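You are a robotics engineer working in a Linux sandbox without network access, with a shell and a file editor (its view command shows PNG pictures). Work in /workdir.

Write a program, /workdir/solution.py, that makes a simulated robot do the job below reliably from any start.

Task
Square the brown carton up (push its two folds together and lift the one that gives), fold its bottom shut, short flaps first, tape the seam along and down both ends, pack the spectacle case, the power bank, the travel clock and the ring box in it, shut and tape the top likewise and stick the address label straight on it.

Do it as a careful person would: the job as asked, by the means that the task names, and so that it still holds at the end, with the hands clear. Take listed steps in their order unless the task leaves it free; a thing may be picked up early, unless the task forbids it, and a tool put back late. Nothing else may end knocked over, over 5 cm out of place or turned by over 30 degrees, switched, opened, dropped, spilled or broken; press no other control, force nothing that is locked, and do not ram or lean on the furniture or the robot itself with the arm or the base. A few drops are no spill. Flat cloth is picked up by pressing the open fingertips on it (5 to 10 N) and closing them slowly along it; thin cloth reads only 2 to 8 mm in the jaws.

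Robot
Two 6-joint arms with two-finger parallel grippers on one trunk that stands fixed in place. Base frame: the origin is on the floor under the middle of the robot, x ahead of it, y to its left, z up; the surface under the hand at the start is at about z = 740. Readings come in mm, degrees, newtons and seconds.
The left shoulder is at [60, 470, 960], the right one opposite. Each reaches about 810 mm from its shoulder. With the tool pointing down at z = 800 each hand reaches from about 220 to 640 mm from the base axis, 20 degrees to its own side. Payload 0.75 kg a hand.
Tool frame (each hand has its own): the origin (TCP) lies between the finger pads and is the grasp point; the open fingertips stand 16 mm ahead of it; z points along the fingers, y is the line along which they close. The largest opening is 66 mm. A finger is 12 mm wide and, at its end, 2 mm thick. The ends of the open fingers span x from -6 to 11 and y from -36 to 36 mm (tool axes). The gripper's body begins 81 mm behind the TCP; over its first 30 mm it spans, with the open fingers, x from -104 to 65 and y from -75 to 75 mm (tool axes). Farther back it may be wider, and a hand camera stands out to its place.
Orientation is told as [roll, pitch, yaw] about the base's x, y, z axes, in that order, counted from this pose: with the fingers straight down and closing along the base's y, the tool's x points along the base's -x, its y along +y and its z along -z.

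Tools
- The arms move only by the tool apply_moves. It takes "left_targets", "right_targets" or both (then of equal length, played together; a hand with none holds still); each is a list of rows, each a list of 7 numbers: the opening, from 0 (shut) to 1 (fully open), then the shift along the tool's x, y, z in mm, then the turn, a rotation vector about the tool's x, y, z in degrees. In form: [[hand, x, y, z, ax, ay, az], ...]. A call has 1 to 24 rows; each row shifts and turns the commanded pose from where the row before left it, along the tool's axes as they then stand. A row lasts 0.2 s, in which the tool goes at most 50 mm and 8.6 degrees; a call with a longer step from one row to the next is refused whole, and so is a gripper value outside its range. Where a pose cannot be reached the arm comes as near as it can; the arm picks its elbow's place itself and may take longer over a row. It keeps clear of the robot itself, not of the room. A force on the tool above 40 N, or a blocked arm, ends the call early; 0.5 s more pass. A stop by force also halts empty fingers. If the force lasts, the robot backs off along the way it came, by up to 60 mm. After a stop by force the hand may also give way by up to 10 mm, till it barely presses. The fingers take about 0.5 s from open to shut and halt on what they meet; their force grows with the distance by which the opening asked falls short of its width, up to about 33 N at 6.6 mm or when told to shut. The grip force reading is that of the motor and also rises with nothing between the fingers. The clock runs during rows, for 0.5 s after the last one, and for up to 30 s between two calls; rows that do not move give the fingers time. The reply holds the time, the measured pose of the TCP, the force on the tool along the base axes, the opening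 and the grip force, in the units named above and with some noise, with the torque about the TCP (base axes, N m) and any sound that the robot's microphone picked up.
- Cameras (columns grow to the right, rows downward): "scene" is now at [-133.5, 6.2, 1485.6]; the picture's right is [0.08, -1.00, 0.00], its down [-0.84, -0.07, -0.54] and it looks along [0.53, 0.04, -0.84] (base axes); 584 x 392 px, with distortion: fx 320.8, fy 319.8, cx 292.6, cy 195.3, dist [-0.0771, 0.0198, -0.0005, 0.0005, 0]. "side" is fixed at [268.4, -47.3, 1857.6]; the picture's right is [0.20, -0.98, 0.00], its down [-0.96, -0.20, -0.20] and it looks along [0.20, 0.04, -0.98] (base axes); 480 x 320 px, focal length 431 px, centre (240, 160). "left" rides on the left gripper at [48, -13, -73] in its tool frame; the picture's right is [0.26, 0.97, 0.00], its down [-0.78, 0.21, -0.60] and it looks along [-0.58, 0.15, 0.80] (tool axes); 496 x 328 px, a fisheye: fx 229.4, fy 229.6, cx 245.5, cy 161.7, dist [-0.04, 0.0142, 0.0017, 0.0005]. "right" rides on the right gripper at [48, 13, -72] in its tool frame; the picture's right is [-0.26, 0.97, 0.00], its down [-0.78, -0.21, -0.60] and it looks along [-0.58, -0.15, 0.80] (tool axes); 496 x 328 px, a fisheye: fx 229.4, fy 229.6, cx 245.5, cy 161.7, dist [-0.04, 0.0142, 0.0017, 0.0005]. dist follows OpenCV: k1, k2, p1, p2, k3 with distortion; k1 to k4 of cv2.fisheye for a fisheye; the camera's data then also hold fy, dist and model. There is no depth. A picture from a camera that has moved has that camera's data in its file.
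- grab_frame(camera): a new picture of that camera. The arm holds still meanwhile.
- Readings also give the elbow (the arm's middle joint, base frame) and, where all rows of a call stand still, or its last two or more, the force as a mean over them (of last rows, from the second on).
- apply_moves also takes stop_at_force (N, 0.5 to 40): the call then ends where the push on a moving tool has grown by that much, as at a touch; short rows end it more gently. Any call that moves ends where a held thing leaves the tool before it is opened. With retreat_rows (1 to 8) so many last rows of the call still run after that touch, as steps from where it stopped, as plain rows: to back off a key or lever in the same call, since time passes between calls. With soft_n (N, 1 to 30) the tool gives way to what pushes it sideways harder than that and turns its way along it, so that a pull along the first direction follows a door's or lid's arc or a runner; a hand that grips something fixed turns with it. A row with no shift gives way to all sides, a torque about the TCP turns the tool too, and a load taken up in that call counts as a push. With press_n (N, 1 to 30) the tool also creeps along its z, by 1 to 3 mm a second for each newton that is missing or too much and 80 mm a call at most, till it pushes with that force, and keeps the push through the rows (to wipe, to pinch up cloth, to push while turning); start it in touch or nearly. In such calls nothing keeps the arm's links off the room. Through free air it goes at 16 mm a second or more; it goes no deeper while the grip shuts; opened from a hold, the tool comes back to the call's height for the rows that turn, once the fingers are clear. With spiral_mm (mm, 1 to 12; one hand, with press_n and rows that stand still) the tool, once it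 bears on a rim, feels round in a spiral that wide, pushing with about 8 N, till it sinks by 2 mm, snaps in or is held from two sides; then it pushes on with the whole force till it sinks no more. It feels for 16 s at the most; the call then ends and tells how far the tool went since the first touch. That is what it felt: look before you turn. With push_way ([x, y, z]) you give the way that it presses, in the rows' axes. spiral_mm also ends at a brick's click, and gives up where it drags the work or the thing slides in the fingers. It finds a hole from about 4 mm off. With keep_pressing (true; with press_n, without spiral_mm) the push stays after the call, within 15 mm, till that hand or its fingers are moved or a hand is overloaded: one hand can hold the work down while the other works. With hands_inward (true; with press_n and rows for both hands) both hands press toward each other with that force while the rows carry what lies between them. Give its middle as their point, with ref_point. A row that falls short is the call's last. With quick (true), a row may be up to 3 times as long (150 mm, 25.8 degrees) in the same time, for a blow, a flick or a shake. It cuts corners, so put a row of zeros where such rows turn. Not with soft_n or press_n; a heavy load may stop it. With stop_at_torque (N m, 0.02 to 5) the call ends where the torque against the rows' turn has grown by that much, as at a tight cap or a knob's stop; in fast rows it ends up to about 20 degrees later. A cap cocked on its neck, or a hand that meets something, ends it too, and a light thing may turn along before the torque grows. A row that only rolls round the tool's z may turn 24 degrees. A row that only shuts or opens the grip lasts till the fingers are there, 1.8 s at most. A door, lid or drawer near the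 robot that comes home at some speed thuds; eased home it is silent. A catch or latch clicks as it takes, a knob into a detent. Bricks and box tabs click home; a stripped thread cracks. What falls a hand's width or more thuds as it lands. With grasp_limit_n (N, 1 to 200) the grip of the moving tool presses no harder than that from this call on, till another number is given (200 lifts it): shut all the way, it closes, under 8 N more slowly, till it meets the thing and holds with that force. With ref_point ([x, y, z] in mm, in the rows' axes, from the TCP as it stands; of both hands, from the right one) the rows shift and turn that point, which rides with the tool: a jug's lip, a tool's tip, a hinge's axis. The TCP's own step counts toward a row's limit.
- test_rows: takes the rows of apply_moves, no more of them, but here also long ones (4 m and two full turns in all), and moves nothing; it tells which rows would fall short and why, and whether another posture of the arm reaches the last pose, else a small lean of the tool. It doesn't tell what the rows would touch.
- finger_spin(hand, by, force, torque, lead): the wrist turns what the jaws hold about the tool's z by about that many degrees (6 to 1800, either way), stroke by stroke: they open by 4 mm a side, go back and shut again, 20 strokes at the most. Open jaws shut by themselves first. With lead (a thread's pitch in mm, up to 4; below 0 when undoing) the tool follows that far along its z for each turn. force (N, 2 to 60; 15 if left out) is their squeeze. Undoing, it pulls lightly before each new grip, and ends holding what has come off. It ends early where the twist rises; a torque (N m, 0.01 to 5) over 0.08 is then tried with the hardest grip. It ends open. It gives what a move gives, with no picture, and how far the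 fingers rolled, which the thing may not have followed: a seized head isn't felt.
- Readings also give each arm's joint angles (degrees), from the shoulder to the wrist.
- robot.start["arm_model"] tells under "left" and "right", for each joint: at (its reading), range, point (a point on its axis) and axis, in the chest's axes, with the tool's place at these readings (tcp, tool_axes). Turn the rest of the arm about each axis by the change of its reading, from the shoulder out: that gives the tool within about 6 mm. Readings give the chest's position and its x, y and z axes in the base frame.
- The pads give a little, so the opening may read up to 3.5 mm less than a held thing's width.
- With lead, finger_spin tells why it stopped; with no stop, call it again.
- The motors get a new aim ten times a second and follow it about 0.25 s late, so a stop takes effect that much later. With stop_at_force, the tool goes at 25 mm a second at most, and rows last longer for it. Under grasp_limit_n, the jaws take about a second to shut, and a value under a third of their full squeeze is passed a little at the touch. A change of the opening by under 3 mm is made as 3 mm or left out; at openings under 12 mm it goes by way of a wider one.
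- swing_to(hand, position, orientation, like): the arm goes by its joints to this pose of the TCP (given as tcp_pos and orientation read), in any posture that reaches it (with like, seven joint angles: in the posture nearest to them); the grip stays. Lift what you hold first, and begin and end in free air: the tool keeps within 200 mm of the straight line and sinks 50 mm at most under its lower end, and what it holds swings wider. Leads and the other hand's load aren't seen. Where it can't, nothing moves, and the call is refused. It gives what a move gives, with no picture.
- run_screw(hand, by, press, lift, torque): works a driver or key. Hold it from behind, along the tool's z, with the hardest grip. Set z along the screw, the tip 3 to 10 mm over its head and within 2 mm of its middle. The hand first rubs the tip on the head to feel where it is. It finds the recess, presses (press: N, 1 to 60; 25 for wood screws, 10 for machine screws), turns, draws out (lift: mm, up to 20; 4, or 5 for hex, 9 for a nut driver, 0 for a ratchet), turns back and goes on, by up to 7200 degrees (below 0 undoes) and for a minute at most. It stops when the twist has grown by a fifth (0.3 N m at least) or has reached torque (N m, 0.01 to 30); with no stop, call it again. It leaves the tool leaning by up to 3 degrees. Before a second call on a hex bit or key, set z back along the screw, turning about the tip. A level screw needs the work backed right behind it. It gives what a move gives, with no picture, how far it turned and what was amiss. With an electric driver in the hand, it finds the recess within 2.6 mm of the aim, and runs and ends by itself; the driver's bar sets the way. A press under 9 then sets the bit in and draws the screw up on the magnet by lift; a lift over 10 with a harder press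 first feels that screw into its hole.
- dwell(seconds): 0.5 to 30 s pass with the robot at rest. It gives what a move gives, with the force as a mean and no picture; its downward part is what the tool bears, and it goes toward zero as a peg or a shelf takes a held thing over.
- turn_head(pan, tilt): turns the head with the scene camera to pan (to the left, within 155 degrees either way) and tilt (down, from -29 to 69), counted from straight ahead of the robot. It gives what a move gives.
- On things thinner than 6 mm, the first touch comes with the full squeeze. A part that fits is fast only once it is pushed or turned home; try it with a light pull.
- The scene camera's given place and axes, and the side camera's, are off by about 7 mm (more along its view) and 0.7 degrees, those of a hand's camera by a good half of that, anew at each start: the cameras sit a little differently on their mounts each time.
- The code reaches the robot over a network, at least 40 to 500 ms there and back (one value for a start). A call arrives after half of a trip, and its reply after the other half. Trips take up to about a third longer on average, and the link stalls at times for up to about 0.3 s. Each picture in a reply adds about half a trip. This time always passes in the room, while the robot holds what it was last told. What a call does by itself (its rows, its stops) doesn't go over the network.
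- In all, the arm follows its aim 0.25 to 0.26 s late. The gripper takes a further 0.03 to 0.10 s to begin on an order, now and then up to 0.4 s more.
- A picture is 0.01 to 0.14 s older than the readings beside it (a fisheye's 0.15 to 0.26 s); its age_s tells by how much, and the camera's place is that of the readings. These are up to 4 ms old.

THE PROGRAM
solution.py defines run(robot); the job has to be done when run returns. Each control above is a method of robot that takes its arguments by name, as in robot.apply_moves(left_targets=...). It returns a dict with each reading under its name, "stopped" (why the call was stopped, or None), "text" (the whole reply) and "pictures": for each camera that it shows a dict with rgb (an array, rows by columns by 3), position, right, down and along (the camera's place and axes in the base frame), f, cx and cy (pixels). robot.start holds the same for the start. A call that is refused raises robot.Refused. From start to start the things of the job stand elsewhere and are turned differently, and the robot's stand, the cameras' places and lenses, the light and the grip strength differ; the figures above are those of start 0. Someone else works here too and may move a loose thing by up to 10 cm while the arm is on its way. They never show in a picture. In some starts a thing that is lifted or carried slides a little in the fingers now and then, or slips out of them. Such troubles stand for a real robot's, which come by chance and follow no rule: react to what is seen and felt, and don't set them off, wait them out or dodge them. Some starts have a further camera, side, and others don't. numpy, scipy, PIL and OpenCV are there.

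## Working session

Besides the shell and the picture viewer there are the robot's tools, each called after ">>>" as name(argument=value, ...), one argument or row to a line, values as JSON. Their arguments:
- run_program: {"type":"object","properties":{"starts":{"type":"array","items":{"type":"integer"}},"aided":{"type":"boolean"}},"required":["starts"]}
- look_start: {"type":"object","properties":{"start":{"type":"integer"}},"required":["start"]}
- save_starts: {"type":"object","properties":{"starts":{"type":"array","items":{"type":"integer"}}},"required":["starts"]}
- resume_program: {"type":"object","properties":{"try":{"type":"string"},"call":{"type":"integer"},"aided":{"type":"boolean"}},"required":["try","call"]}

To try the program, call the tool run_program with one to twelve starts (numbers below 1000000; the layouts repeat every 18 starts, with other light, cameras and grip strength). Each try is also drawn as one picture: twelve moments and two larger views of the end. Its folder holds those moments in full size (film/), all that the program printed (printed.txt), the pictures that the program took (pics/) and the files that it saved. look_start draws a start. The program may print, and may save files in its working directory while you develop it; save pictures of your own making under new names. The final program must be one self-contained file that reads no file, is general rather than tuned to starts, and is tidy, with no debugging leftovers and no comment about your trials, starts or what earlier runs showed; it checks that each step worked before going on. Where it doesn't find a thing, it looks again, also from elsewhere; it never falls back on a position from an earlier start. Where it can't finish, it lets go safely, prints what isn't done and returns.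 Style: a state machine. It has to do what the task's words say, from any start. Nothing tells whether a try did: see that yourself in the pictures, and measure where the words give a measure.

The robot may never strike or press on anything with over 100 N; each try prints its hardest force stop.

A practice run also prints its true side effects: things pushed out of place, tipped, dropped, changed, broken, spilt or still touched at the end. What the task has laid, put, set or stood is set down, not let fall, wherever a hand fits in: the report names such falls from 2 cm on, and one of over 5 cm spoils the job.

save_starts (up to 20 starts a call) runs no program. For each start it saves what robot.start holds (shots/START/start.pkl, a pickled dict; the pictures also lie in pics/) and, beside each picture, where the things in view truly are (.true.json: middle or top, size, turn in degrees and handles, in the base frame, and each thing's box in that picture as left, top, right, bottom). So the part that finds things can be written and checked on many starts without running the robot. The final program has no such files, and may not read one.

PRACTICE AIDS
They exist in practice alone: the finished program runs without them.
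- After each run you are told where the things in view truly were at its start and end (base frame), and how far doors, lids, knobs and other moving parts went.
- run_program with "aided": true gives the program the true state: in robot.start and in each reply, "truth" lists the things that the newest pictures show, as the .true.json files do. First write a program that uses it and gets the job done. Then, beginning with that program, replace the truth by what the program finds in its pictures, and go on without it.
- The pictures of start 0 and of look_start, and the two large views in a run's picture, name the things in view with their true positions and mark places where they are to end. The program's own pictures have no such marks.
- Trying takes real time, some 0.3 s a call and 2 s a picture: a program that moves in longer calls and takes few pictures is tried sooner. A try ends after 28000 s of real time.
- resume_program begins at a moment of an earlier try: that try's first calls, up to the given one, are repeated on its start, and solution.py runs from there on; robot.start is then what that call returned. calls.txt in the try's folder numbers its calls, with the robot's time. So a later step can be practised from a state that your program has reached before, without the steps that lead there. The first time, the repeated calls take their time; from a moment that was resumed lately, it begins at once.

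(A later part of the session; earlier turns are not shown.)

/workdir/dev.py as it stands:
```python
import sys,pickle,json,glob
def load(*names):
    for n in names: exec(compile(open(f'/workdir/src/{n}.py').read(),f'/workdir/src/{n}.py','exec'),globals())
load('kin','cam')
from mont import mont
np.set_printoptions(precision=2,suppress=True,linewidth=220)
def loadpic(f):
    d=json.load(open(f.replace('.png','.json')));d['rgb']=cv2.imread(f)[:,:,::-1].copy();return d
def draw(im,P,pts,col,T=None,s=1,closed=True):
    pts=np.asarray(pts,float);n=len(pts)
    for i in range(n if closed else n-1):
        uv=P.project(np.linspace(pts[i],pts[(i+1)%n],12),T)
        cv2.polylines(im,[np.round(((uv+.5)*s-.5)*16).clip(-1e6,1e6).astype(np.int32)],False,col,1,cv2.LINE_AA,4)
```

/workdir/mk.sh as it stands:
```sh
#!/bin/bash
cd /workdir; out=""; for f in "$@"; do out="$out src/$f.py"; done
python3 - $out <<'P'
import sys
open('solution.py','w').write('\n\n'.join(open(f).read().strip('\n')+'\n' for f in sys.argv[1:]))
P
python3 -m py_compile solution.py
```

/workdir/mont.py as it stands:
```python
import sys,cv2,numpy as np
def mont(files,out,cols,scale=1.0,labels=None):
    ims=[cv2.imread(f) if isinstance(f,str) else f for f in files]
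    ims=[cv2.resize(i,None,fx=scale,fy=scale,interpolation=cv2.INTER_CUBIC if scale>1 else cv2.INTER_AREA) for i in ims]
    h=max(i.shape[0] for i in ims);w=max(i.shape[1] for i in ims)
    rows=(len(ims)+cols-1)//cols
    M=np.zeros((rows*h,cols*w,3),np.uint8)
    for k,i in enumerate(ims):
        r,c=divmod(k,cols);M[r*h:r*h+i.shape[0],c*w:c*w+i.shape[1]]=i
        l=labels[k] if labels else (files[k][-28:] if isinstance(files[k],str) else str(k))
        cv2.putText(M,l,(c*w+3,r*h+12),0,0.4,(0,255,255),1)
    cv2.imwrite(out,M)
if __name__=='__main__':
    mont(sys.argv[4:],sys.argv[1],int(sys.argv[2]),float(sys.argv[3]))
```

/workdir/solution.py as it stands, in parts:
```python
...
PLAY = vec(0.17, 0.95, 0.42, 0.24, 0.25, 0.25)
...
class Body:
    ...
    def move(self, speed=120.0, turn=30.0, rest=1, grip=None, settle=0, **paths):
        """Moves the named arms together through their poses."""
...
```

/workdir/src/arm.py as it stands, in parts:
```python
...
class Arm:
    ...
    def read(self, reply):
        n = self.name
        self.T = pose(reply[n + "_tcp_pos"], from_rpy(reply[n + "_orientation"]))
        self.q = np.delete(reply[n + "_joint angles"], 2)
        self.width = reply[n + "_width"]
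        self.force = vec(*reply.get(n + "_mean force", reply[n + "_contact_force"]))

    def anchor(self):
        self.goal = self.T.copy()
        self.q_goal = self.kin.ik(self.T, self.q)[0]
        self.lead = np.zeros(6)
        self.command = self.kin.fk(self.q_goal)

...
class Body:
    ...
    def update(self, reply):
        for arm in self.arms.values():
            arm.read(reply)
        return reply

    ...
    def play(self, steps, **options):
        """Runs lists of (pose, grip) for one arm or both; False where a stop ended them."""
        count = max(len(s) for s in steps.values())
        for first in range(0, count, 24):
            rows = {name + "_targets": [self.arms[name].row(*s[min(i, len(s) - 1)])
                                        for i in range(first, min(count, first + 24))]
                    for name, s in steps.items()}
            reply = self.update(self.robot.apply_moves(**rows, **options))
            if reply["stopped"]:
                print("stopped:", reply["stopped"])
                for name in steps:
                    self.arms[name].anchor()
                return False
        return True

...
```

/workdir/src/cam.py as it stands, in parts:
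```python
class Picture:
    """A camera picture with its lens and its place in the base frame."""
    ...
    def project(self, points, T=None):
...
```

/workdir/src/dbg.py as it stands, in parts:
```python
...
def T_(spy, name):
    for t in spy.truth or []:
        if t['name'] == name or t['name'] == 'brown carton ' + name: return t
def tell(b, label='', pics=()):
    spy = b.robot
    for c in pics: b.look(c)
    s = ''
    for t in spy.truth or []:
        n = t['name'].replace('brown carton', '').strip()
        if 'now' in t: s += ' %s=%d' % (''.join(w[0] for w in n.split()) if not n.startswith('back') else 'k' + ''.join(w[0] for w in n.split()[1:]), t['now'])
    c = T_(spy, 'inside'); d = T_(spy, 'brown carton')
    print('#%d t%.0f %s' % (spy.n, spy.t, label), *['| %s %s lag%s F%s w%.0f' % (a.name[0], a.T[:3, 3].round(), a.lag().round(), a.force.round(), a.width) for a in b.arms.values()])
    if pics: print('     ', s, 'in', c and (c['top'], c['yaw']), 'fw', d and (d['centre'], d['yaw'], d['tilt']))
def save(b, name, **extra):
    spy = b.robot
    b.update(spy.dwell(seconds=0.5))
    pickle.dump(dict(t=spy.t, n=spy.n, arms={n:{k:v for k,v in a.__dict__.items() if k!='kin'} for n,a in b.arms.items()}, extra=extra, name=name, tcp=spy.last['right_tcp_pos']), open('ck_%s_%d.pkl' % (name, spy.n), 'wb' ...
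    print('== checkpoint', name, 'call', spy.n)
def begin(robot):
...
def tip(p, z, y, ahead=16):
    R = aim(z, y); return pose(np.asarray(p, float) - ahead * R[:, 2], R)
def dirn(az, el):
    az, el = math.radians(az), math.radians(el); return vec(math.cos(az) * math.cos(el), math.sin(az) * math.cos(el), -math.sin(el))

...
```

View /workdir/v/a.png

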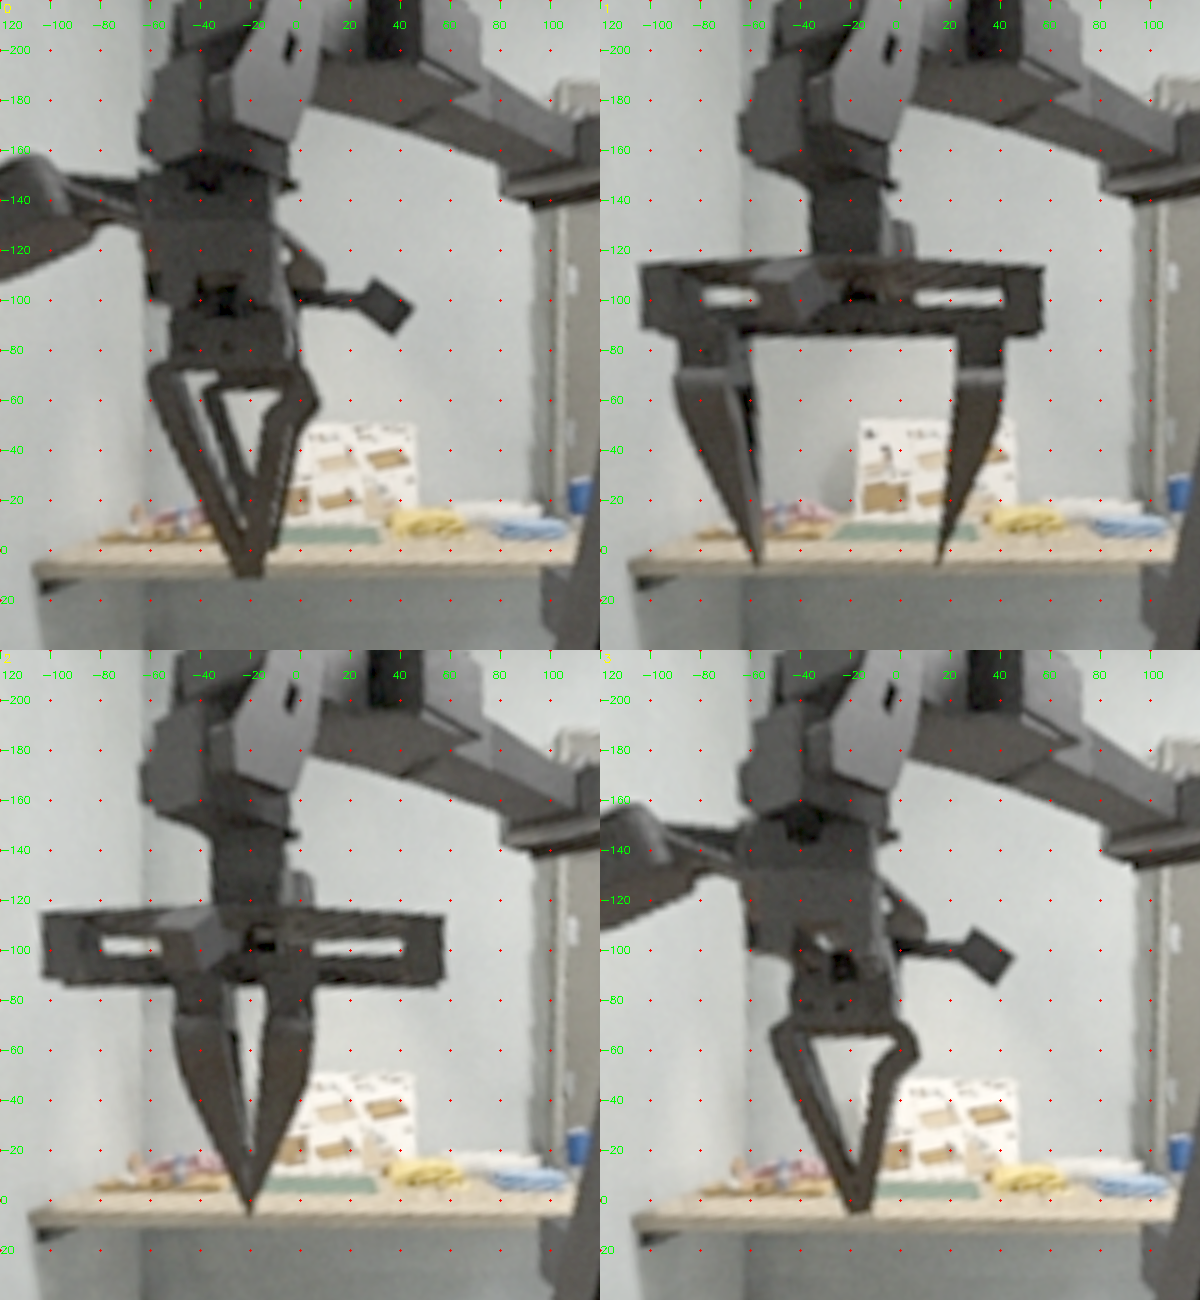

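```bash
cd /workdir
cat > src/e3.py <<'E'
def run(robot):
    b,ck,ex=begin(robot);L,R=b.left,b.right
    b.robot.turn_head(pan=0,tilt=50)
    lp=lambda y,z,el=72:tip((455,y,z),dirn(-90,el),X)
    rp=lambda y,z,el=74:tip((455,y,z),dirn(90,el),-X)
    b.move(left=lp(185,850),right=rp(-265,850),grip=0.6,settle=2)
    for z in (760,752,746,742,738):
        b.move(left=lp(185,z),right=rp(-265,z),speed=60);tell(b,z)
    tell(b,'',['left','right'])
    for y in range(-255,-234,10):
        b.move(left=lp(185-(y+265),743),right=rp(y,743),speed=30);tell(b,y)
    tell(b,'',['scene','right'])
    for a in range(10,91,10):
        r=165;el=max(45,74-a)
        b.move(right=rp(-75-r*math.cos(math.radians(a))+5,738+r*math.sin(math.radians(a)),el),speed=40);tell(b,a,['scene'] if a%20==10 else [])
        if a==50: save(b,'half')
    save(b,'sq')
E
./mk.sh kin cam arm dbg e3
```

```text
(no output)
```

>>> run_program(
  starts=[1],
  aided=true,
)

```text
start 1: the program ran to its end; ended at 52 s after 34 calls; force stops 3, the hardest at 40 N; side effects: none; picture: runs/008_start1/film.png
truly, at the start (base frame, mm): brown carton middle [445.0, 45.0, 742.0], turned -90.0 degrees; spectacle case middle [370.0, 235.0, 757.0], turned -2.0 degrees; brown carton inside top [400.0, 45.0, 828.0], turned -90.0 degrees; power bank middle [486.0, 354.0, 751.0], turned -85.0 degrees; travel clock middle [381.0, 326.0, 753.0], turned 92.0 degrees; ring box middle [322.0, 421.0, 757.0], turned 148.0 degrees; address label middle [605.0, -410.0, 815.0], turned -90.0 degrees; brown carton front bottom flap middle [351.0, 45.0, 742.0], turned to 0.0 degrees (shut 90.0, open 0.0); brown carton back bottom flap middle [351.0, -125.0, 752.0], turned to 0.0 degrees (shut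 90.0, open 0.0); brown carton left bottom flap middle [355.0, 80.0, 749.0], turned to 0.0 degrees (shut 90.0, open 0.0); brown carton back wall middle [445.0, -125.0, 752.0], turned to 178.0 degrees (shut 90.0, open 0.0); brown carton left wall middle [445.0, 80.0, 749.0], turned to 2.0 degrees (shut 90.0, open 0.0); brown carton front top flap middle [539.0, 45.0, 742.0], turned to 0.0 degrees (shut 90.0, open 0.0); brown carton left top flap middle [535.0, 80.0, 749.0], turned to 0.0 degrees (shut 90.0, open 0.0); brown carton back top flap middle [539.0, -125.0, 752.0], turned to 0.0 degrees (shut 90.0, open 0.0); red tape gun middle [411.0, -396.0, 769.0], turned 45.0 degrees
truly, at the end (base frame, mm): spectacle case middle [447.0, 192.0, 757.0], turned 0.0 degrees; brown carton inside top [403.0, 45.0, 828.0], turned -90.0 degrees; power bank middle [486.0, 354.0, 751.0], turned -85.0 degrees; travel clock middle [381.0, 326.0, 753.0], turned 92.0 degrees; ring box middle [322.0, 421.0, 757.0], turned 148.0 degrees; address label middle [605.0, -410.0, 815.0], turned -90.0 degrees; brown carton left wall middle [447.0, 80.0, 749.0], turned to 2.0 degrees (shut 90.0, open 0.0); brown carton left top flap middle [537.0, 81.0, 749.0], turned to 0.0 degrees (shut 90.0, open 0.0); brown carton front top flap middle [542.0, 46.0, 742.0], turned to 0.1 degrees (shut 90.0, open 0.0); brown carton left bottom flap middle [358.0, 80.0, 749.0], turned to 0.0 degrees (shut 90.0, open 0.0); brown carton back wall middle [449.0, -125.0, 752.0], turned to 178.0 degrees (shut 90.0, open 0.0); brown carton front bottom flap middle [354.0, 45.0, 742.0], turned to 0.0 degrees (shut 90.0, open 0.0); brown carton back top flap middle [542.0, -124.0, 752.0], turned to 0.0 degrees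 (shut 90.0, open 0.0); brown carton back bottom flap middle [355.0, -125.0, 752.0], turned to 0.0 degrees (shut 90.0, open 0.0); red tape gun middle [411.0, -396.0, 769.0], turned 45.0 degrees; carton leaflet middle [814.0, -40.0, 873.0], turned -90.0 degrees
truly, parts that move: brown carton front bottom flap turns from 90 (shut) to 0 (open) degrees: 0 at the start, 0 to 0 on the way, 0 at the end; brown carton back bottom flap turns from 90 (shut) to 0 (open) degrees: 0 at the start, 0 to 0 on the way, 0 at the end; brown carton left bottom flap turns from 90 (shut) to 0 (open) degrees: 0 at the start, 0 to 0 on the way, 0 at the end; brown carton back wall turns from 90 (shut) to 0 (open) degrees: 178 at the start, 178 to 178 on the way, 178 at the end; brown carton left wall turns from 90 (shut) to 0 (open) degrees: 2 at the start, 2 to 2 on the way, 2 at the end; brown carton front top flap turns from 90 (shut) to 0 (open) degrees: 0 at the start, 0 to 0.1 on the way, 0.1 at the end; brown carton left top flap turns from 90 (shut) to 0 (open) degrees: 0 at the start, 0 to 0 on the way, 0 at the end; brown carton back top flap turns from 90 (shut) to 0 (open) degrees: 0 at the start, 0 to 0 on the way, 0 at the end
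nd): the force on the tool passed its limit at 40 N (the readings are from after the stop); the commanded pose is now the measured one
#15 t24 -245 | l [471. 172. 792.] lag[0. 0. 0.] F[1. 0. 4.] w40 | r [ 458. -260.  761.] lag[0. 0. 0.] F[-4. -1.  0.] w40
stopped: stopped in row 8 (left hand): the force on the tool passed its limit at 40 N (the readings are from after the stop); the commanded pose is now the measured one
#16 t27 -235 | l [473. 166. 795.] lag[0. 0. 0.] F[ 3. -2.  0.] w40 | r [ 462. -259.  761.] lag[0. 0. 0.] F[-1.  0. -1.] w40
#18 t27  | l [473. 166. 795.] lag[0. 0. 0.] F[ 3. -2.  0.] w40 | r [ 462. -259.  761.] lag[0. 0. 0.] F[-1.  0. -1.] w40
       rw=2 lw=2 rtf=0 ltf=0 kw=178 rbf=0 ktf=0 lbf=0 ftf=0 in ([404.0, 38.0, 828.0], -90.0) fw None
#20 t30 10 | l [473. 167. 795.] lag[ 0. -0.  0.] F[ 1.  0. -0.] w40 | r [ 455. -241.  783.] lag[ 0.  2. -2.] F[ 8.  3. -7.] w40
       rw=2 lw=2 ltf=0 kw=178 rtf=0 rbf=0 ftf=0 ktf=0 lbf=0 in ([403.0, 45.0, 828.0], -90.0) fw None
#21 t33 20 | l [473. 167. 795.] lag[ 0. -1.  0.] F[ 0. -1. -1.] w40 | r [ 455. -235.  809.] lag[-0.  1. -2.] F[12.  5. -6.] w40
#23 t35 30 | l [473. 167. 794.] lag[ 0. -1.  0.] F[-0. -1. -0.] w40 | r [ 453. -225.  834.] lag[ 2.  0. -2.] F[ 7.  2. -4.] w40
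       lw=2 rw=2 ltf=0 kw=178 rbf=0 rtf=0 ftf=0 lbf=0 kbf=0 ktf=0 in ([403.0, 45.0, 828.0], -90.0) fw None
#24 t37 40 | l [473. 167. 794.] lag[ 0. -1.  1.] F[-1. -1.  0.] w40 | r [ 453. -208.  857.] lag[ 2. -0. -2.] F[-2. -0. -7.] w40
#26 t39 50 | l [473. 167. 794.] lag[ 0. -1.  1.] F[ 1. -0. -0.] w40 | r [ 454. -189.  876.] lag[1. 2. 0.] F[-2. -0. -8.] w40
       lw=2 ltf=0 rw=2 kw=178 ftf=0 lbf=0 rbf=0 rtf=0 kbf=0 ktf=0 in ([403.0, 45.0, 828.0], -90.0) fw None
== checkpoint half call 27
#28 t43 60 | l [473. 167. 794.] lag[ 0. -1.  1.] F[0. 0. 1.] w40 | r [ 453. -167.  893.] lag[ 2.  3. -1.] F[-2. -2. -6.] w40
#30 t45 70 | l [473. 167. 794.] lag[ 0. -1.  1.] F[ 0.  0. -0.] w40 | r [ 455. -140.  906.] lag[ 0.  3. -1.] F[-11.  -6.   1.] w40
       lw=2 ltf=0 ftf=0 kw=178 lbf=0 rw=2 ktf=0 kbf=0 fbf=0 rtf=0 in ([403.0, 45.0, 828.0], -90.0) fw None
#31 t48 80 | l [473. 167. 794.] lag[ 0. -1.  1.] F[ 0.  0. -1.] w40 | r [ 455. -112.  913.] lag[-0.  2. -1.] F[-11.  -7.  -0.] w40
#33 t50 90 | l [473. 168. 794.] lag[ 0. -1.  1.] F[ 0. -0. -0.] w40 | r [454. -84. 914.] lag[1. 3. 0.] F[-12.  -8.   1.] w40
       lw=2 ltf=0 ftf=0 lbf=0 kw=178 fbf=0 rw=2 ktf=0 kbf=0 rtf=0 in ([403.0, 45.0, 828.0], -90.0) fw None
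== checkpoint sq call 34
```

```bash
cd /workdir; head -c 1200 runs/008_start1/printed.txt; python3 mont.py v/a.png 2 1.3 $(ls runs/008_start1/pics/0[1-9]*.png | head -4)
```

```text
#7 t14 760 | l [458. 186. 791.] lag[ -2.   3. -16.] F[-5.  5. 22.] w41 | r [ 453. -267.  778.] lag[ 2. -2. -3.] F[4. 1. 4.] w40
#8 t15 752 | l [459. 185. 792.] lag[ -4.   5. -24.] F[-9.  7. 28.] w41 | r [ 452. -267.  768.] lag[ 3. -3. -1.] F[-3. -2.  4.] w40
#9 t16 746 | l [461. 184. 792.] lag[ -6.   5. -30.] F[-12.   7.  32.] w41 | r [ 451. -267.  762.] lag[ 4. -2. -1.] F[-4. -2.  4.] w40
#10 t18 742 | l [463. 183. 792.] lag[ -8.   7. -34.] F[-11.   9.  34.] w41 | r [ 451. -267.  760.] lag[ 4. -3. -2.] F[-5. -3.  6.] w40
stopped: stopped in row 2 (left hand): the force on the tool passed its limit at 40 N (the readings are from after the stop); the commanded pose is now the measured one
#11 t19 738 | l [465. 181. 792.] lag[0. 0. 0.] F[-3.  3.  4.] w40 | r [ 451. -267.  760.] lag[0. 0. 0.] F[-2. -2.  6.] w39
#13 t19  | l [465. 181. 792.] lag[0. 0. 0.] F[-3.  3.  4.] w40 | r [ 451. -267.  760.] lag[0. 0. 0.] F[-2. -2.  6.] w39
       rw=2 lw=2 ltf=0 kw=178 lbf=0 ftf=0 ktf=0 kbf=0 fbf=0 in ([400.0, 45.0, 828.0], -90.0) fw None
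#14 t23 -255 | l [469. 175. 792.] lag[-14.   5. -34.] F[-12.  12.  28.] w40 | r [ 456. -261.  760.] lag[-1.  2. -2.] F[-10.  -4.   4.] w40
stopped: stopped in 
```

View /workdir/v/a.png

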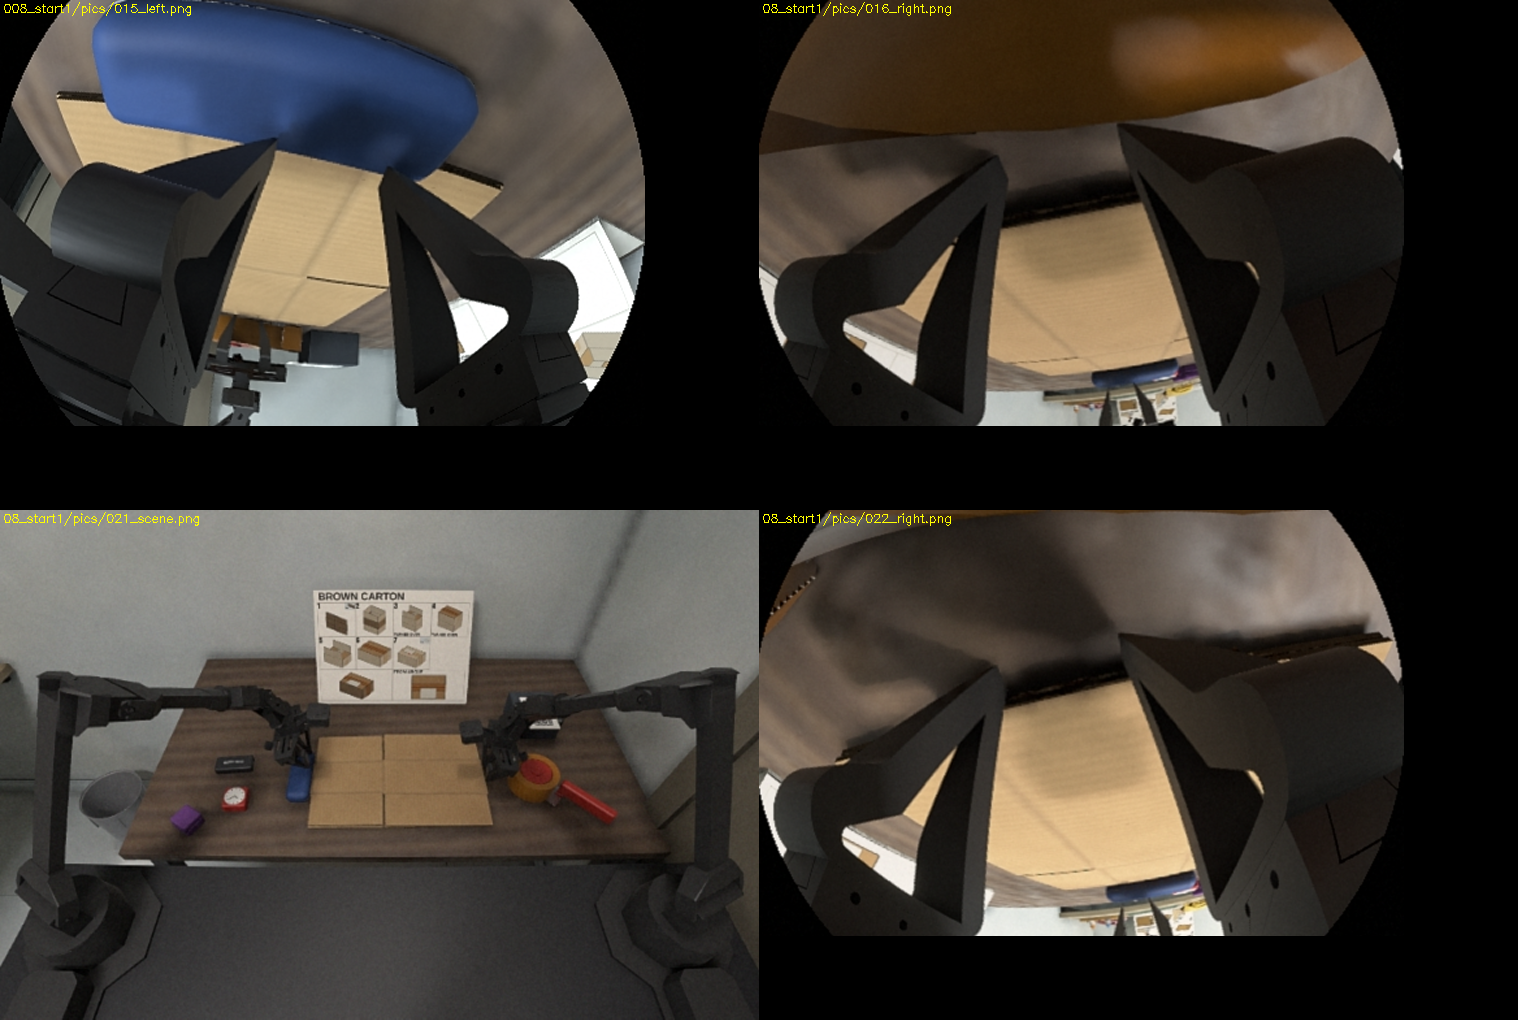

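>>> run_program(
  starts=[10],
  aided=true,
)

```text
start 10: the program ran to its end; ended at 42 s after 33 calls; force stops 3, the hardest at 40 N; side effects: parcel left is still touched; parcel right is still touched; picture: runs/009_start10/film.png
truly, at the start (base frame, mm): brown carton middle [445.0, 45.0, 742.0], turned -90.0 degrees; spectacle case middle [487.0, 369.0, 757.0], turned -67.0 degrees; brown carton inside top [400.0, 45.0, 828.0], turned -90.0 degrees; power bank middle [599.0, 281.0, 751.0], turned -61.0 degrees; travel clock middle [296.0, 381.0, 753.0], turned -83.0 degrees; ring box middle [384.0, 406.0, 757.0], turned -53.0 degrees; address label middle [605.0, -410.0, 815.0], turned -90.0 degrees; brown carton front bottom flap middle [351.0, 45.0, 742.0], turned to 0.0 degrees (shut 90.0, open 0.0); brown carton back bottom flap middle [351.0, -125.0, 752.0], turned to 0.0 degrees (shut 90.0, open 0.0); brown carton left bottom flap middle [355.0, 80.0, 749.0], turned to 0.0 degrees (shut 90.0, open 0.0); brown carton left wall middle [445.0, 80.0, 749.0], turned to 2.0 degrees (shut 90.0, open 0.0); brown carton back wall middle [445.0, -125.0, 752.0], turned to 178.0 degrees (shut 90.0, open 0.0); brown carton front top flap middle [539.0, 45.0, 742.0], turned to 0.0 degrees (shut 90.0, open 0.0); brown carton left top flap middle [535.0, 80.0, 749.0], turned to 0.0 degrees (shut 90.0, open 0.0); brown carton back top flap middle [539.0, -125.0, 752.0], turned to 0.0 degrees (shut 90.0, open 0.0); red tape gun middle [411.0, -396.0, 769.0], turned 45.0 degrees
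truly, at the end (base frame, mm): brown carton middle [485.0, 108.0, 791.0], turned -86.0 degrees; spectacle case middle [487.0, 369.0, 757.0], turned -67.0 degrees; brown carton inside top [438.0, 141.0, 870.0], turned -86.0 degrees; power bank middle [599.0, 281.0, 751.0], turned -61.0 degrees; travel clock middle [296.0, 381.0, 753.0], turned -83.0 degrees; ring box middle [384.0, 406.0, 757.0], turned -53.0 degrees; address label middle [605.0, -410.0, 815.0], turned -90.0 degrees; brown carton left wall middle [483.0, 143.0, 783.0], turned to 2.5 degrees (shut 90.0, open 0.0); brown carton right wall middle [496.0, -77.0, 879.0], turned to 2.5 degrees (shut 90.0, open 0.0); brown carton left top flap middle [573.0, 149.0, 783.0], turned to 0.0 degrees (shut 90.0, open 0.0); brown carton right top flap middle [586.0, -71.0, 879.0], turned to -0.0 degrees (shut 90.0, open 0.0); brown carton left bottom flap middle [393.0, 138.0, 783.0], turned to 0.0 degrees (shut 90.0, open 0.0); brown carton back wall middle [494.0, -42.0, 871.0], turned to 177.5 degrees (shut 90.0, open 0.0); brown carton right bottom flap middle [407.0, -82.0, 879.0], turned to -0.0 degrees (shut 90.0, open 0.0); brown carton front top flap middle [579.0, 114.0, 791.0], turned to 0.1 degrees (shut 90.0, open 0.0); brown carton front bottom flap middle [391.0, 102.0, 791.0], turned to 0.0 degrees (shut 90.0, open 0.0)
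truly, parts that move: brown carton front bottom flap turns from 90 (shut) to 0 (open) degrees: 0 at the start, 0 to 0 on the way, 0 at the end; brown carton back bottom flap turns from 90 (shut) to 0 (open) degrees: 0 at the start, 0 to 0 on the way, 0 at the end; brown carton left bottom flap turns from 90 (shut) to 0 (open) degrees: 0 at the start, 0 to 0 on the way, 0 at the end; brown carton left wall turns from 90 (shut) to 0 (open) degrees: 2 at the start, 2 to 2.5 on the way, 2.5 at the end; brown carton back wall turns from 90 (shut) to 0 (open) degrees: 178 at the start, 177.5 to 178 on the way, 177.5 at the end; brown carton front top flap turns from 90 (shut) to 0 (open) degrees: 0 at the start, 0 to 0.1 on the way, 0.1 at the end; brown carton left top flap turns from 90 (shut) to 0 (open) degrees: 0 at the start, 0 to 0 on the way, 0 at the end; brown carton back top flap turns from 90 (shut) to 0 (open) degrees: 0 at the start, 0 to 0 on the way, 0 at the end
461. 172. 758.] lag[ -6. -12.   1.] F[-9. 16.  6.] w40 | r [ 456. -248.  772.] lag[-1.  8.  9.] F[12. -4. -9.] w40
       lw=2 rw=2 ltf=0 rtf=0 kw=178 lbf=0 rbf=0 ftf=0 in ([406.0, 53.0, 833.0], -91.0) fw ([450.0, 49.0, 747.0], -91.0, 2)
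#20 t23 20 | l [461. 172. 758.] lag[ -6. -12.   1.] F[-8. 15.  5.] w40 | r [ 458. -246.  801.] lag[-3. 12.  7.] F[11. -8. -7.] w40
#22 t25 30 | l [462. 173. 758.] lag[ -7. -13.   1.] F[-8. 16.  7.] w40 | r [ 462. -243.  826.] lag[-7. 18.  6.] F[ 10. -16.  -4.] w40
       lw=2 rw=2 ltf=0 rtf=0 kw=178 lbf=0 rbf=0 ftf=0 in ([408.0, 67.0, 849.0], -90.0) fw ([453.0, 52.0, 764.0], -90.0, 10)
#23 t27 40 | l [463. 174. 757.] lag[ -8. -14.   1.] F[-5. 16.  7.] w40 | r [ 468. -236.  852.] lag[-13.  28.   3.] F[ -4. -28.  -2.] w40
#25 t28 50 | l [463. 175. 757.] lag[ -8. -15.   1.] F[-5. 14.  7.] w40 | r [ 482. -231.  876.] lag[-27.  44.  -1.] F[ -1. -33.  -0.] w40
       lw=2 rw=2 ltf=0 rtf=0 lbf=0 kw=178 rbf=0 ftf=0 ktf=0 in ([414.0, 80.0, 861.0], -87.0) fw ([460.0, 55.0, 778.0], -87.0, 18)
== checkpoint half call 26
stopped: stopped in row 5 (right hand): the arm was blocked (hand on something outside); the commanded pose is now the measured one
#27 t31 60 | l [463. 175. 758.] lag[ -8. -15.   1.] F[-3.  2.  2.] w40 | r [ 494. -227.  892.] lag[0. 0. 0.] F[5. 2. 2.] w40
stopped: stopped in row 12 (right hand): the force on the tool passed its limit at 40 N (the readings are from after the stop); the commanded pose is now the measured one
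#29 t34 70 | l [471. 189. 758.] lag[-16. -29.   1.] F[-5.  3.  2.] w40 | r [ 498. -209.  902.] lag[0. 0. 0.] F[ 3.  1. -1.] w40
       lw=2 rw=2 ltf=0 rtf=0 lbf=0 kw=178 rbf=0 ftf=0 ktf=0 in ([424.0, 100.0, 866.0], -86.0) fw ([471.0, 72.0, 786.0], -86.0, 22)
stopped: stopped in row 13 (right hand): the force on the tool passed its limit at 40 N (the readings are from after the stop); the commanded pose is now the measured one
#30 t38 80 | l [480. 206. 758.] lag[-25. -46.   1.] F[-5.  3.  2.] w40 | r [ 503. -186.  914.] lag[0. 0. 0.] F[-2.  1. -1.] w40
stopped: stopped in row 12 (right hand): the force on the tool passed its limit at 40 N (the readings are from after the stop); the commanded pose is now the measured one
#32 t40 90 | l [487. 222. 758.] lag[-32. -62.   1.] F[-6.  3.  2.] w40 | r [ 509. -166.  922.] lag[0. 0. 0.] F[ 4.  1. -1.] w40
       lw=2 rw=2 ltf=0 rtf=0 lbf=0 kw=177 rbf=0 ftf=0 fbf=0 in ([438.0, 141.0, 870.0], -86.0) fw ([485.0, 108.0, 791.0], -86.0, 24)
== checkpoint sq call 33
```

```bash
cd /workdir; head -c 1500 runs/009_start10/printed.txt; ls runs/009_start10/pics/*png;  python3 mont.py v/a.png 2 1.3 $(ls runs/009_start10/pics/0[1-9]*.png | sed -n '1p;2p;4p;7p')
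```

```text
#6 t11 760 | l [455. 190. 777.] lag[-0.  0. -2.] F[ 2. -1.  4.] w40 | r [ 454. -266.  774.] lag[ 1. -3.  1.] F[ 0. -0.  5.] w40
#7 t12 752 | l [455. 190. 769.] lag[ 0.  0. -2.] F[ 2. -0.  3.] w40 | r [ 454. -266.  766.] lag[ 1. -3.  1.] F[ 0. -0.  4.] w40
#8 t13 746 | l [454. 190. 762.] lag[ 1. -0. -1.] F[-5.  2.  4.] w40 | r [ 454. -266.  760.] lag[ 2. -3.  1.] F[ 1. -0.  5.] w40
#9 t14 742 | l [453. 191. 758.] lag[ 2. -1. -0.] F[-10.   5.   4.] w40 | r [ 454. -265.  758.] lag[ 0. -4. -0.] F[ 1. -1.  7.] w40
#10 t15 738 | l [455. 190. 757.] lag[-0. -0. -4.] F[-9.  6. 10.] w39 | r [ 455. -265.  758.] lag[ 0. -4. -4.] F[-11.  -8.  14.] w40
#12 t15  | l [455. 190. 757.] lag[-0. -0. -4.] F[-9.  6. 10.] w39 | r [ 455. -265.  758.] lag[ 0. -4. -4.] F[-11.  -8.  14.] w40
       rw=2 lw=2 ltf=0 kw=178 rbf=0 lbf=0 ktf=0 ftf=0 in ([400.0, 45.0, 828.0], -90.0) fw ([445.0, 45.0, 742.0], -90.0, 0)
#13 t17 -255 | l [456. 181. 759.] lag[-1. -1. -1.] F[-10.   7.   3.] w40 | r [ 457. -255.  762.] lag[-2. -4. -4.] F[-8. -4. -1.] w40
#14 t18 -245 | l [456. 172. 759.] lag[-0. -2. -0.] F[-11.   7.   3.] w40 | r [ 453. -248.  758.] lag[ 2. -1.  1.] F[-11.  -6.   6.] w40
#15 t19 -235 | l [461. 171. 758.] lag[ -6. -11.   0.] F[-11.  16.   6.] w40 | r [ 456. -248.  758.] lag[-1.  8.  1.] F[-17. -17.  10.] w40
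#17 t19  | l [461. 171. 758.] lag[ -6. -11.   0.] F[-11.  16.   6.] w40 | r [ 456. -248.  758.] lag[-1.  8.  1.] F[-17. -17.  10.] w40
       lw=2 rw=2 ltf=0 rtf=0 kw=178 lbf=0 rbf=0 ktf=0 in (runs/009_start10/pics/000_left.png
runs/009_start10/pics/000_right.png
runs/009_start10/pics/000_scene.png
runs/009_start10/pics/000_side.png
runs/009_start10/pics/013_left.png
runs/009_start10/pics/014_right.png
runs/009_start10/pics/019_scene.png
runs/009_start10/pics/020_right.png
runs/009_start10/pics/022_scene.png
runs/009_start10/pics/025_scene.png
runs/009_start10/pics/028_scene.png
runs/009_start10/pics/033_scene.png
runs/009_start10/pics/037_scene.png
```

View /workdir/v/a.png

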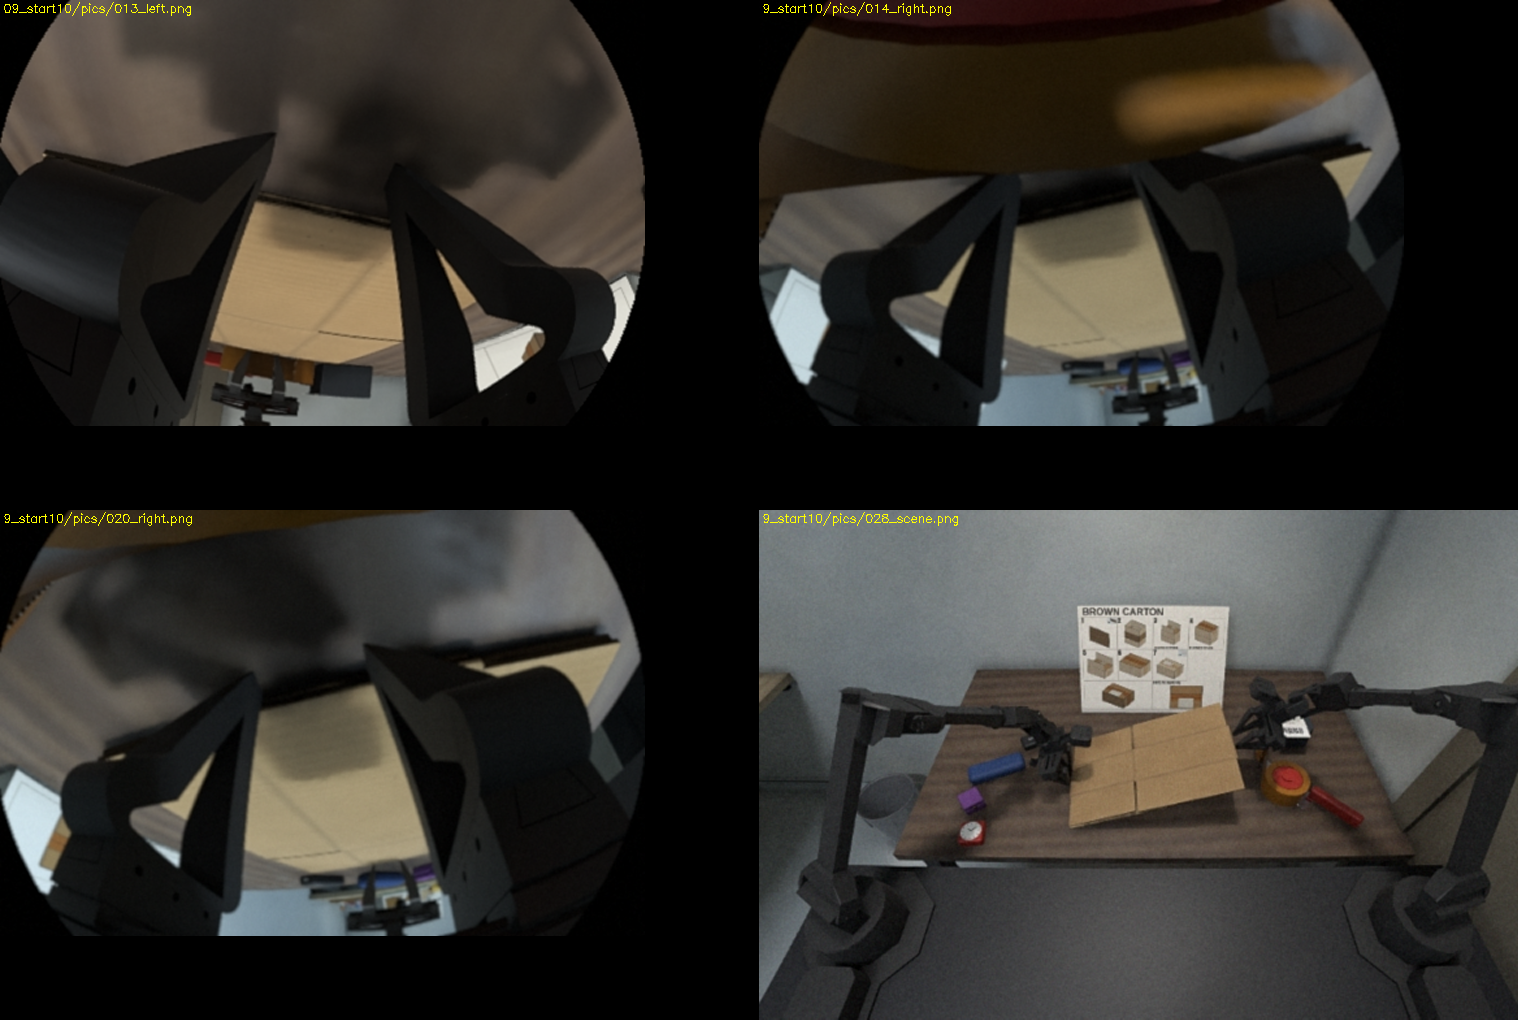

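```bash
cd /workdir; python3 - <<'E'
s=open('src/arm.py').read()
s=s.replace("""                for name in steps:
                    self.arms[name].anchor()""","""                for arm in self.arms.values():
                    arm.anchor()""")
open('src/arm.py','w').write(s)
s=open('src/dbg.py').read()
s=s.replace("' %s=%d'","' %s=%g'")
open('src/dbg.py','w').write(s)
E
cat > src/e3.py <<'E'
def run(robot):
    b,ck,ex=begin(robot);L,R=b.left,b.right
    tell(b,'',['scene'])
    z=[[.6,0,0,0,0,0,0]]
    for n in (10,20,30,30):
        r=b.update(b.robot.apply_moves(left_targets=z*15,right_targets=z*15,press_n=n,hands_inward=True))
        print(r['stopped'],[l for l in r['text'].split('\n') if not l.startswith(('left','right','chest','head'))])
        tell(b,n); print([(t['name'][13:],t['now']) for t in r['truth'] if 'wall' in t['name']],T_(b.robot,'inside'))
    tell(b,'',['left','right'])
E
./mk.sh kin cam arm dbg e3
```

```text
(no output)
```

>>> resume_program(
  try="runs/009_start10",
  call=15,
  aided=true,
)

```text
start 10: the program ran to its end; ended at 31 s after 7 calls; force stops 2, the hardest at 40 N; side effects: parcel is still touched; parcel left is still touched; parcel back is still touched; picture: runs/010_start10/film.png
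truly, at the start (base frame, mm): brown carton middle [445.0, 45.0, 742.0], turned -90.0 degrees; spectacle case middle [487.0, 369.0, 757.0], turned -67.0 degrees; brown carton inside top [400.0, 45.0, 828.0], turned -90.0 degrees; power bank middle [599.0, 281.0, 751.0], turned -61.0 degrees; travel clock middle [296.0, 381.0, 753.0], turned -83.0 degrees; ring box middle [384.0, 406.0, 757.0], turned -53.0 degrees; address label middle [605.0, -410.0, 815.0], turned -90.0 degrees; brown carton front bottom flap middle [351.0, 45.0, 742.0], turned to 0.0 degrees (shut 90.0, open 0.0); brown carton back bottom flap middle [351.0, -125.0, 752.0], turned to 0.0 degrees (shut 90.0, open 0.0); brown carton left bottom flap middle [355.0, 80.0, 749.0], turned to 0.0 degrees (shut 90.0, open 0.0); brown carton left wall middle [445.0, 80.0, 749.0], turned to 2.0 degrees (shut 90.0, open 0.0); brown carton back wall middle [445.0, -125.0, 752.0], turned to 178.0 degrees (shut 90.0, open 0.0); brown carton front top flap middle [539.0, 45.0, 742.0], turned to 0.0 degrees (shut 90.0, open 0.0); brown carton left top flap middle [535.0, 80.0, 749.0], turned to 0.0 degrees (shut 90.0, open 0.0); brown carton back top flap middle [539.0, -125.0, 752.0], turned to 0.0 degrees (shut 90.0, open 0.0); red tape gun middle [411.0, -396.0, 769.0], turned 45.0 degrees
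truly, at the end (base frame, mm): brown carton middle [474.0, 50.0, 742.0], turned -92.0 degrees; spectacle case middle [487.0, 369.0, 757.0], turned -67.0 degrees; brown carton inside top [430.0, 52.0, 829.0], turned -92.0 degrees; power bank middle [599.0, 281.0, 751.0], turned -61.0 degrees; travel clock middle [296.0, 381.0, 753.0], turned -83.0 degrees; ring box middle [384.0, 406.0, 757.0], turned -53.0 degrees; address label middle [605.0, -410.0, 815.0], turned -90.0 degrees; brown carton left wall middle [475.0, 85.0, 749.0], turned to 2.0 degrees (shut 90.0, open 0.0); brown carton right wall middle [468.0, -155.0, 745.0], turned to 2.0 degrees (shut 90.0, open 0.0); brown carton left top flap middle [565.0, 83.0, 749.0], turned to 0.0 degrees (shut 90.0, open 0.0); brown carton right top flap middle [558.0, -157.0, 745.0], turned to -0.0 degrees (shut 90.0, open 0.0); brown carton back wall middle [469.0, -119.0, 752.0], turned to 178.0 degrees (shut 90.0, open 0.0); brown carton left bottom flap middle [385.0, 88.0, 749.0], turned to 0.0 degrees (shut 90.0, open 0.0); brown carton right bottom flap middle [378.0, -152.0, 745.0], turned to -0.0 degrees (shut 90.0, open 0.0); red tape gun middle [411.0, -396.0, 769.0], turned 45.0 degrees; brown carton back top flap middle [563.0, -122.0, 752.0], turned to 0.0 degrees (shut 90.0, open 0.0)
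truly, parts that move: brown carton front bottom flap turns from 90 (shut) to 0 (open) degrees: 0 at the start, 0 to 0.1 on the way, 0.1 at the end; brown carton back bottom flap turns from 90 (shut) to 0 (open) degrees: 0 at the start, 0 to 0 on the way, 0 at the end; brown carton left bottom flap turns from 90 (shut) to 0 (open) degrees: 0 at the start, 0 to 0 on the way, 0 at the end; brown carton left wall turns from 90 (shut) to 0 (open) degrees: 2 at the start, 2 to 2 on the way, 2 at the end; brown carton back wall turns from 90 (shut) to 0 (open) degrees: 178 at the start, 178 to 178 on the way, 178 at the end; brown carton front top flap turns from 90 (shut) to 0 (open) degrees: 0 at the start, 0 to 0.1 on the way, 0.1 at the end; brown carton left top flap turns from 90 (shut) to 0 (open) degrees: 0 at the start, 0 to 0 on the way, 0 at the end; brown carton back top flap turns from 90 (shut) to 0 (open) degrees: 0 at the start, 0 to 0 on the way, 0 at the end
NO CHECKPOINT at 19.3
#1 t19  | l [460. 172. 758.] lag[0. 0. 0.] F[-11.  15.   6.] w40 | r [ 456. -248.  758.] lag[0. 0. 0.] F[-17. -17.  10.] w40
       lw=2 ltf=0 kw=178 lbf=0 ktf=0 ftf=0 kbf=0 fbf=0 in ([405.0, 49.0, 829.0], -91.0) fw ([450.0, 49.0, 742.0], -91.0, 0)
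None ['t: 23.2']
#2 t23 10 | l [462. 171. 758.] lag[-1.  0.  0.] F[-9. 16.  6.] w40 | r [ 457. -247.  758.] lag[-1. -0.  0.] F[-13. -16.   9.] w40
[('left wall', 2.0), ('back wall', 178.0)] {'name': 'brown carton inside', 'top': [407.0, 49.0, 829.0], 'size': [228.0, 158.0], 'yaw': -91.0}
None ['t: 26.9']
#3 t27 20 | l [467. 171. 758.] lag[-7.  1.  0.] F[-12.  25.  10.] w40 | r [ 461. -246.  758.] lag[-5. -1. -0.] F[-16. -26.  13.] w41
[('left wall', 2.0), ('back wall', 178.0)] {'name': 'brown carton inside', 'top': [411.0, 50.0, 829.0], 'size': [228.0, 158.0], 'yaw': -91.0}
stopped in row 4 (right hand): the force on the tool passed its limit at 40 N (the readings are from after the stop); the commanded pose is now the measured one ['t: 28.2', 'stops so far: 1, the hardest at 40 N', 'stopped in row 4 (right hand): the force on the tool passed its limit at 40 N (the readings are from after the stop); the commanded pose is now the measured one']
#4 t28 30 | l [471. 172. 758.] lag[-10.  -0.   1.] F[-11.  27.  11.] w40 | r [ 464. -246.  758.] lag[-7. -1. -0.] F[-16. -29.  15.] w40
[('left wall', 2.0), ('back wall', 178.0)] {'name': 'brown carton inside', 'top': [415.0, 51.0, 829.0], 'size': [228.0, 158.0], 'yaw': -91.0}
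stopped in row 9 (left hand): the force on the tool passed its limit at 40 N (the readings are from after the stop); the commanded pose is now the measured one ['t: 30.6', 'stops so far: 2, the hardest at 40 N', 'stopped in row 9 (left hand): the force on the tool passed its limit at 40 N (the readings are from after the stop); the commanded pose is now the measured one']
#5 t31 30 | l [487. 171. 758.] lag[-27.   0.   0.] F[-10.  21.   5.] w40 | r [ 475. -246.  758.] lag[-19.  -2.  -0.] F[-11. -20.   5.] w40
[('left wall', 2.0), ('back wall', 178.0)] {'name': 'brown carton inside', 'top': [429.0, 52.0, 829.0], 'size': [228.0, 158.0], 'yaw': -92.0}
#7 t31  | l [487. 171. 758.] lag[-27.   0.   0.] F[-10.  21.   5.] w40 | r [ 475. -246.  758.] lag[-19.  -2.  -0.] F[-11. -20.   5.] w40
       lw=2 rw=2 ltf=0 rtf=-0 kw=178 lbf=0 rbf=-0 ktf=0 in ([430.0, 52.0, 829.0], -92.0) fw ([474.0, 50.0, 742.0], -92.0, 0)
```

```bash
cd /workdir; cat >> dev.py <<'E'
def ortho(P,z,x0=0,x1=1000,y0=-750,y1=650,s=0.7,grid=100):
    yy,xx=np.meshgrid(np.arange(y1,y0,-1/s),np.arange(x1,x0,-1/s))
    uv=P.project(np.stack([xx,yy,np.full_like(xx,z)],-1).reshape(-1,3)).reshape(xx.shape+(2,)).astype(np.float32)
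    im=cv2.remap(P.rgb[:,:,::-1],uv[...,0],uv[...,1],cv2.INTER_CUBIC);im=(255*(im/255.)**.7).astype(np.uint8)
    if grid:
      for x in range(-(-x0//grid)*grid,x1,grid):
        cv2.putText(im,str(x),(0,int((x1-x)*s)+3),0,.35,(0,255,0))
        for y in range(-(-y0//grid)*grid,y1,grid): cv2.circle(im,(int((y1-y)*s),int((x1-x)*s)),1,(0,0,255),-1)
      for y in range(-(-y0//grid)*grid,y1,grid): cv2.putText(im,str(y),(int((y1-y)*s)-10,25),0,.35,(0,255,0))
    return im
E
python3 - <<'E'
from dev import *
A=Picture(loadpic('runs/009_start10/pics/019_scene.png'));B=Picture(loadpic('shots/10/pics/000_side.png'))
print(B.T[:3,3])
mont([ortho(A,740,s=.6),ortho(B,740,s=.6),ortho(A,833,x0=-100,x1=400,s=.6),ortho(B,833,x0=-100,x1=400,s=.6)],'v/a.png',2)
E
```

```text
[ 256.4  150.  1843.1]
```

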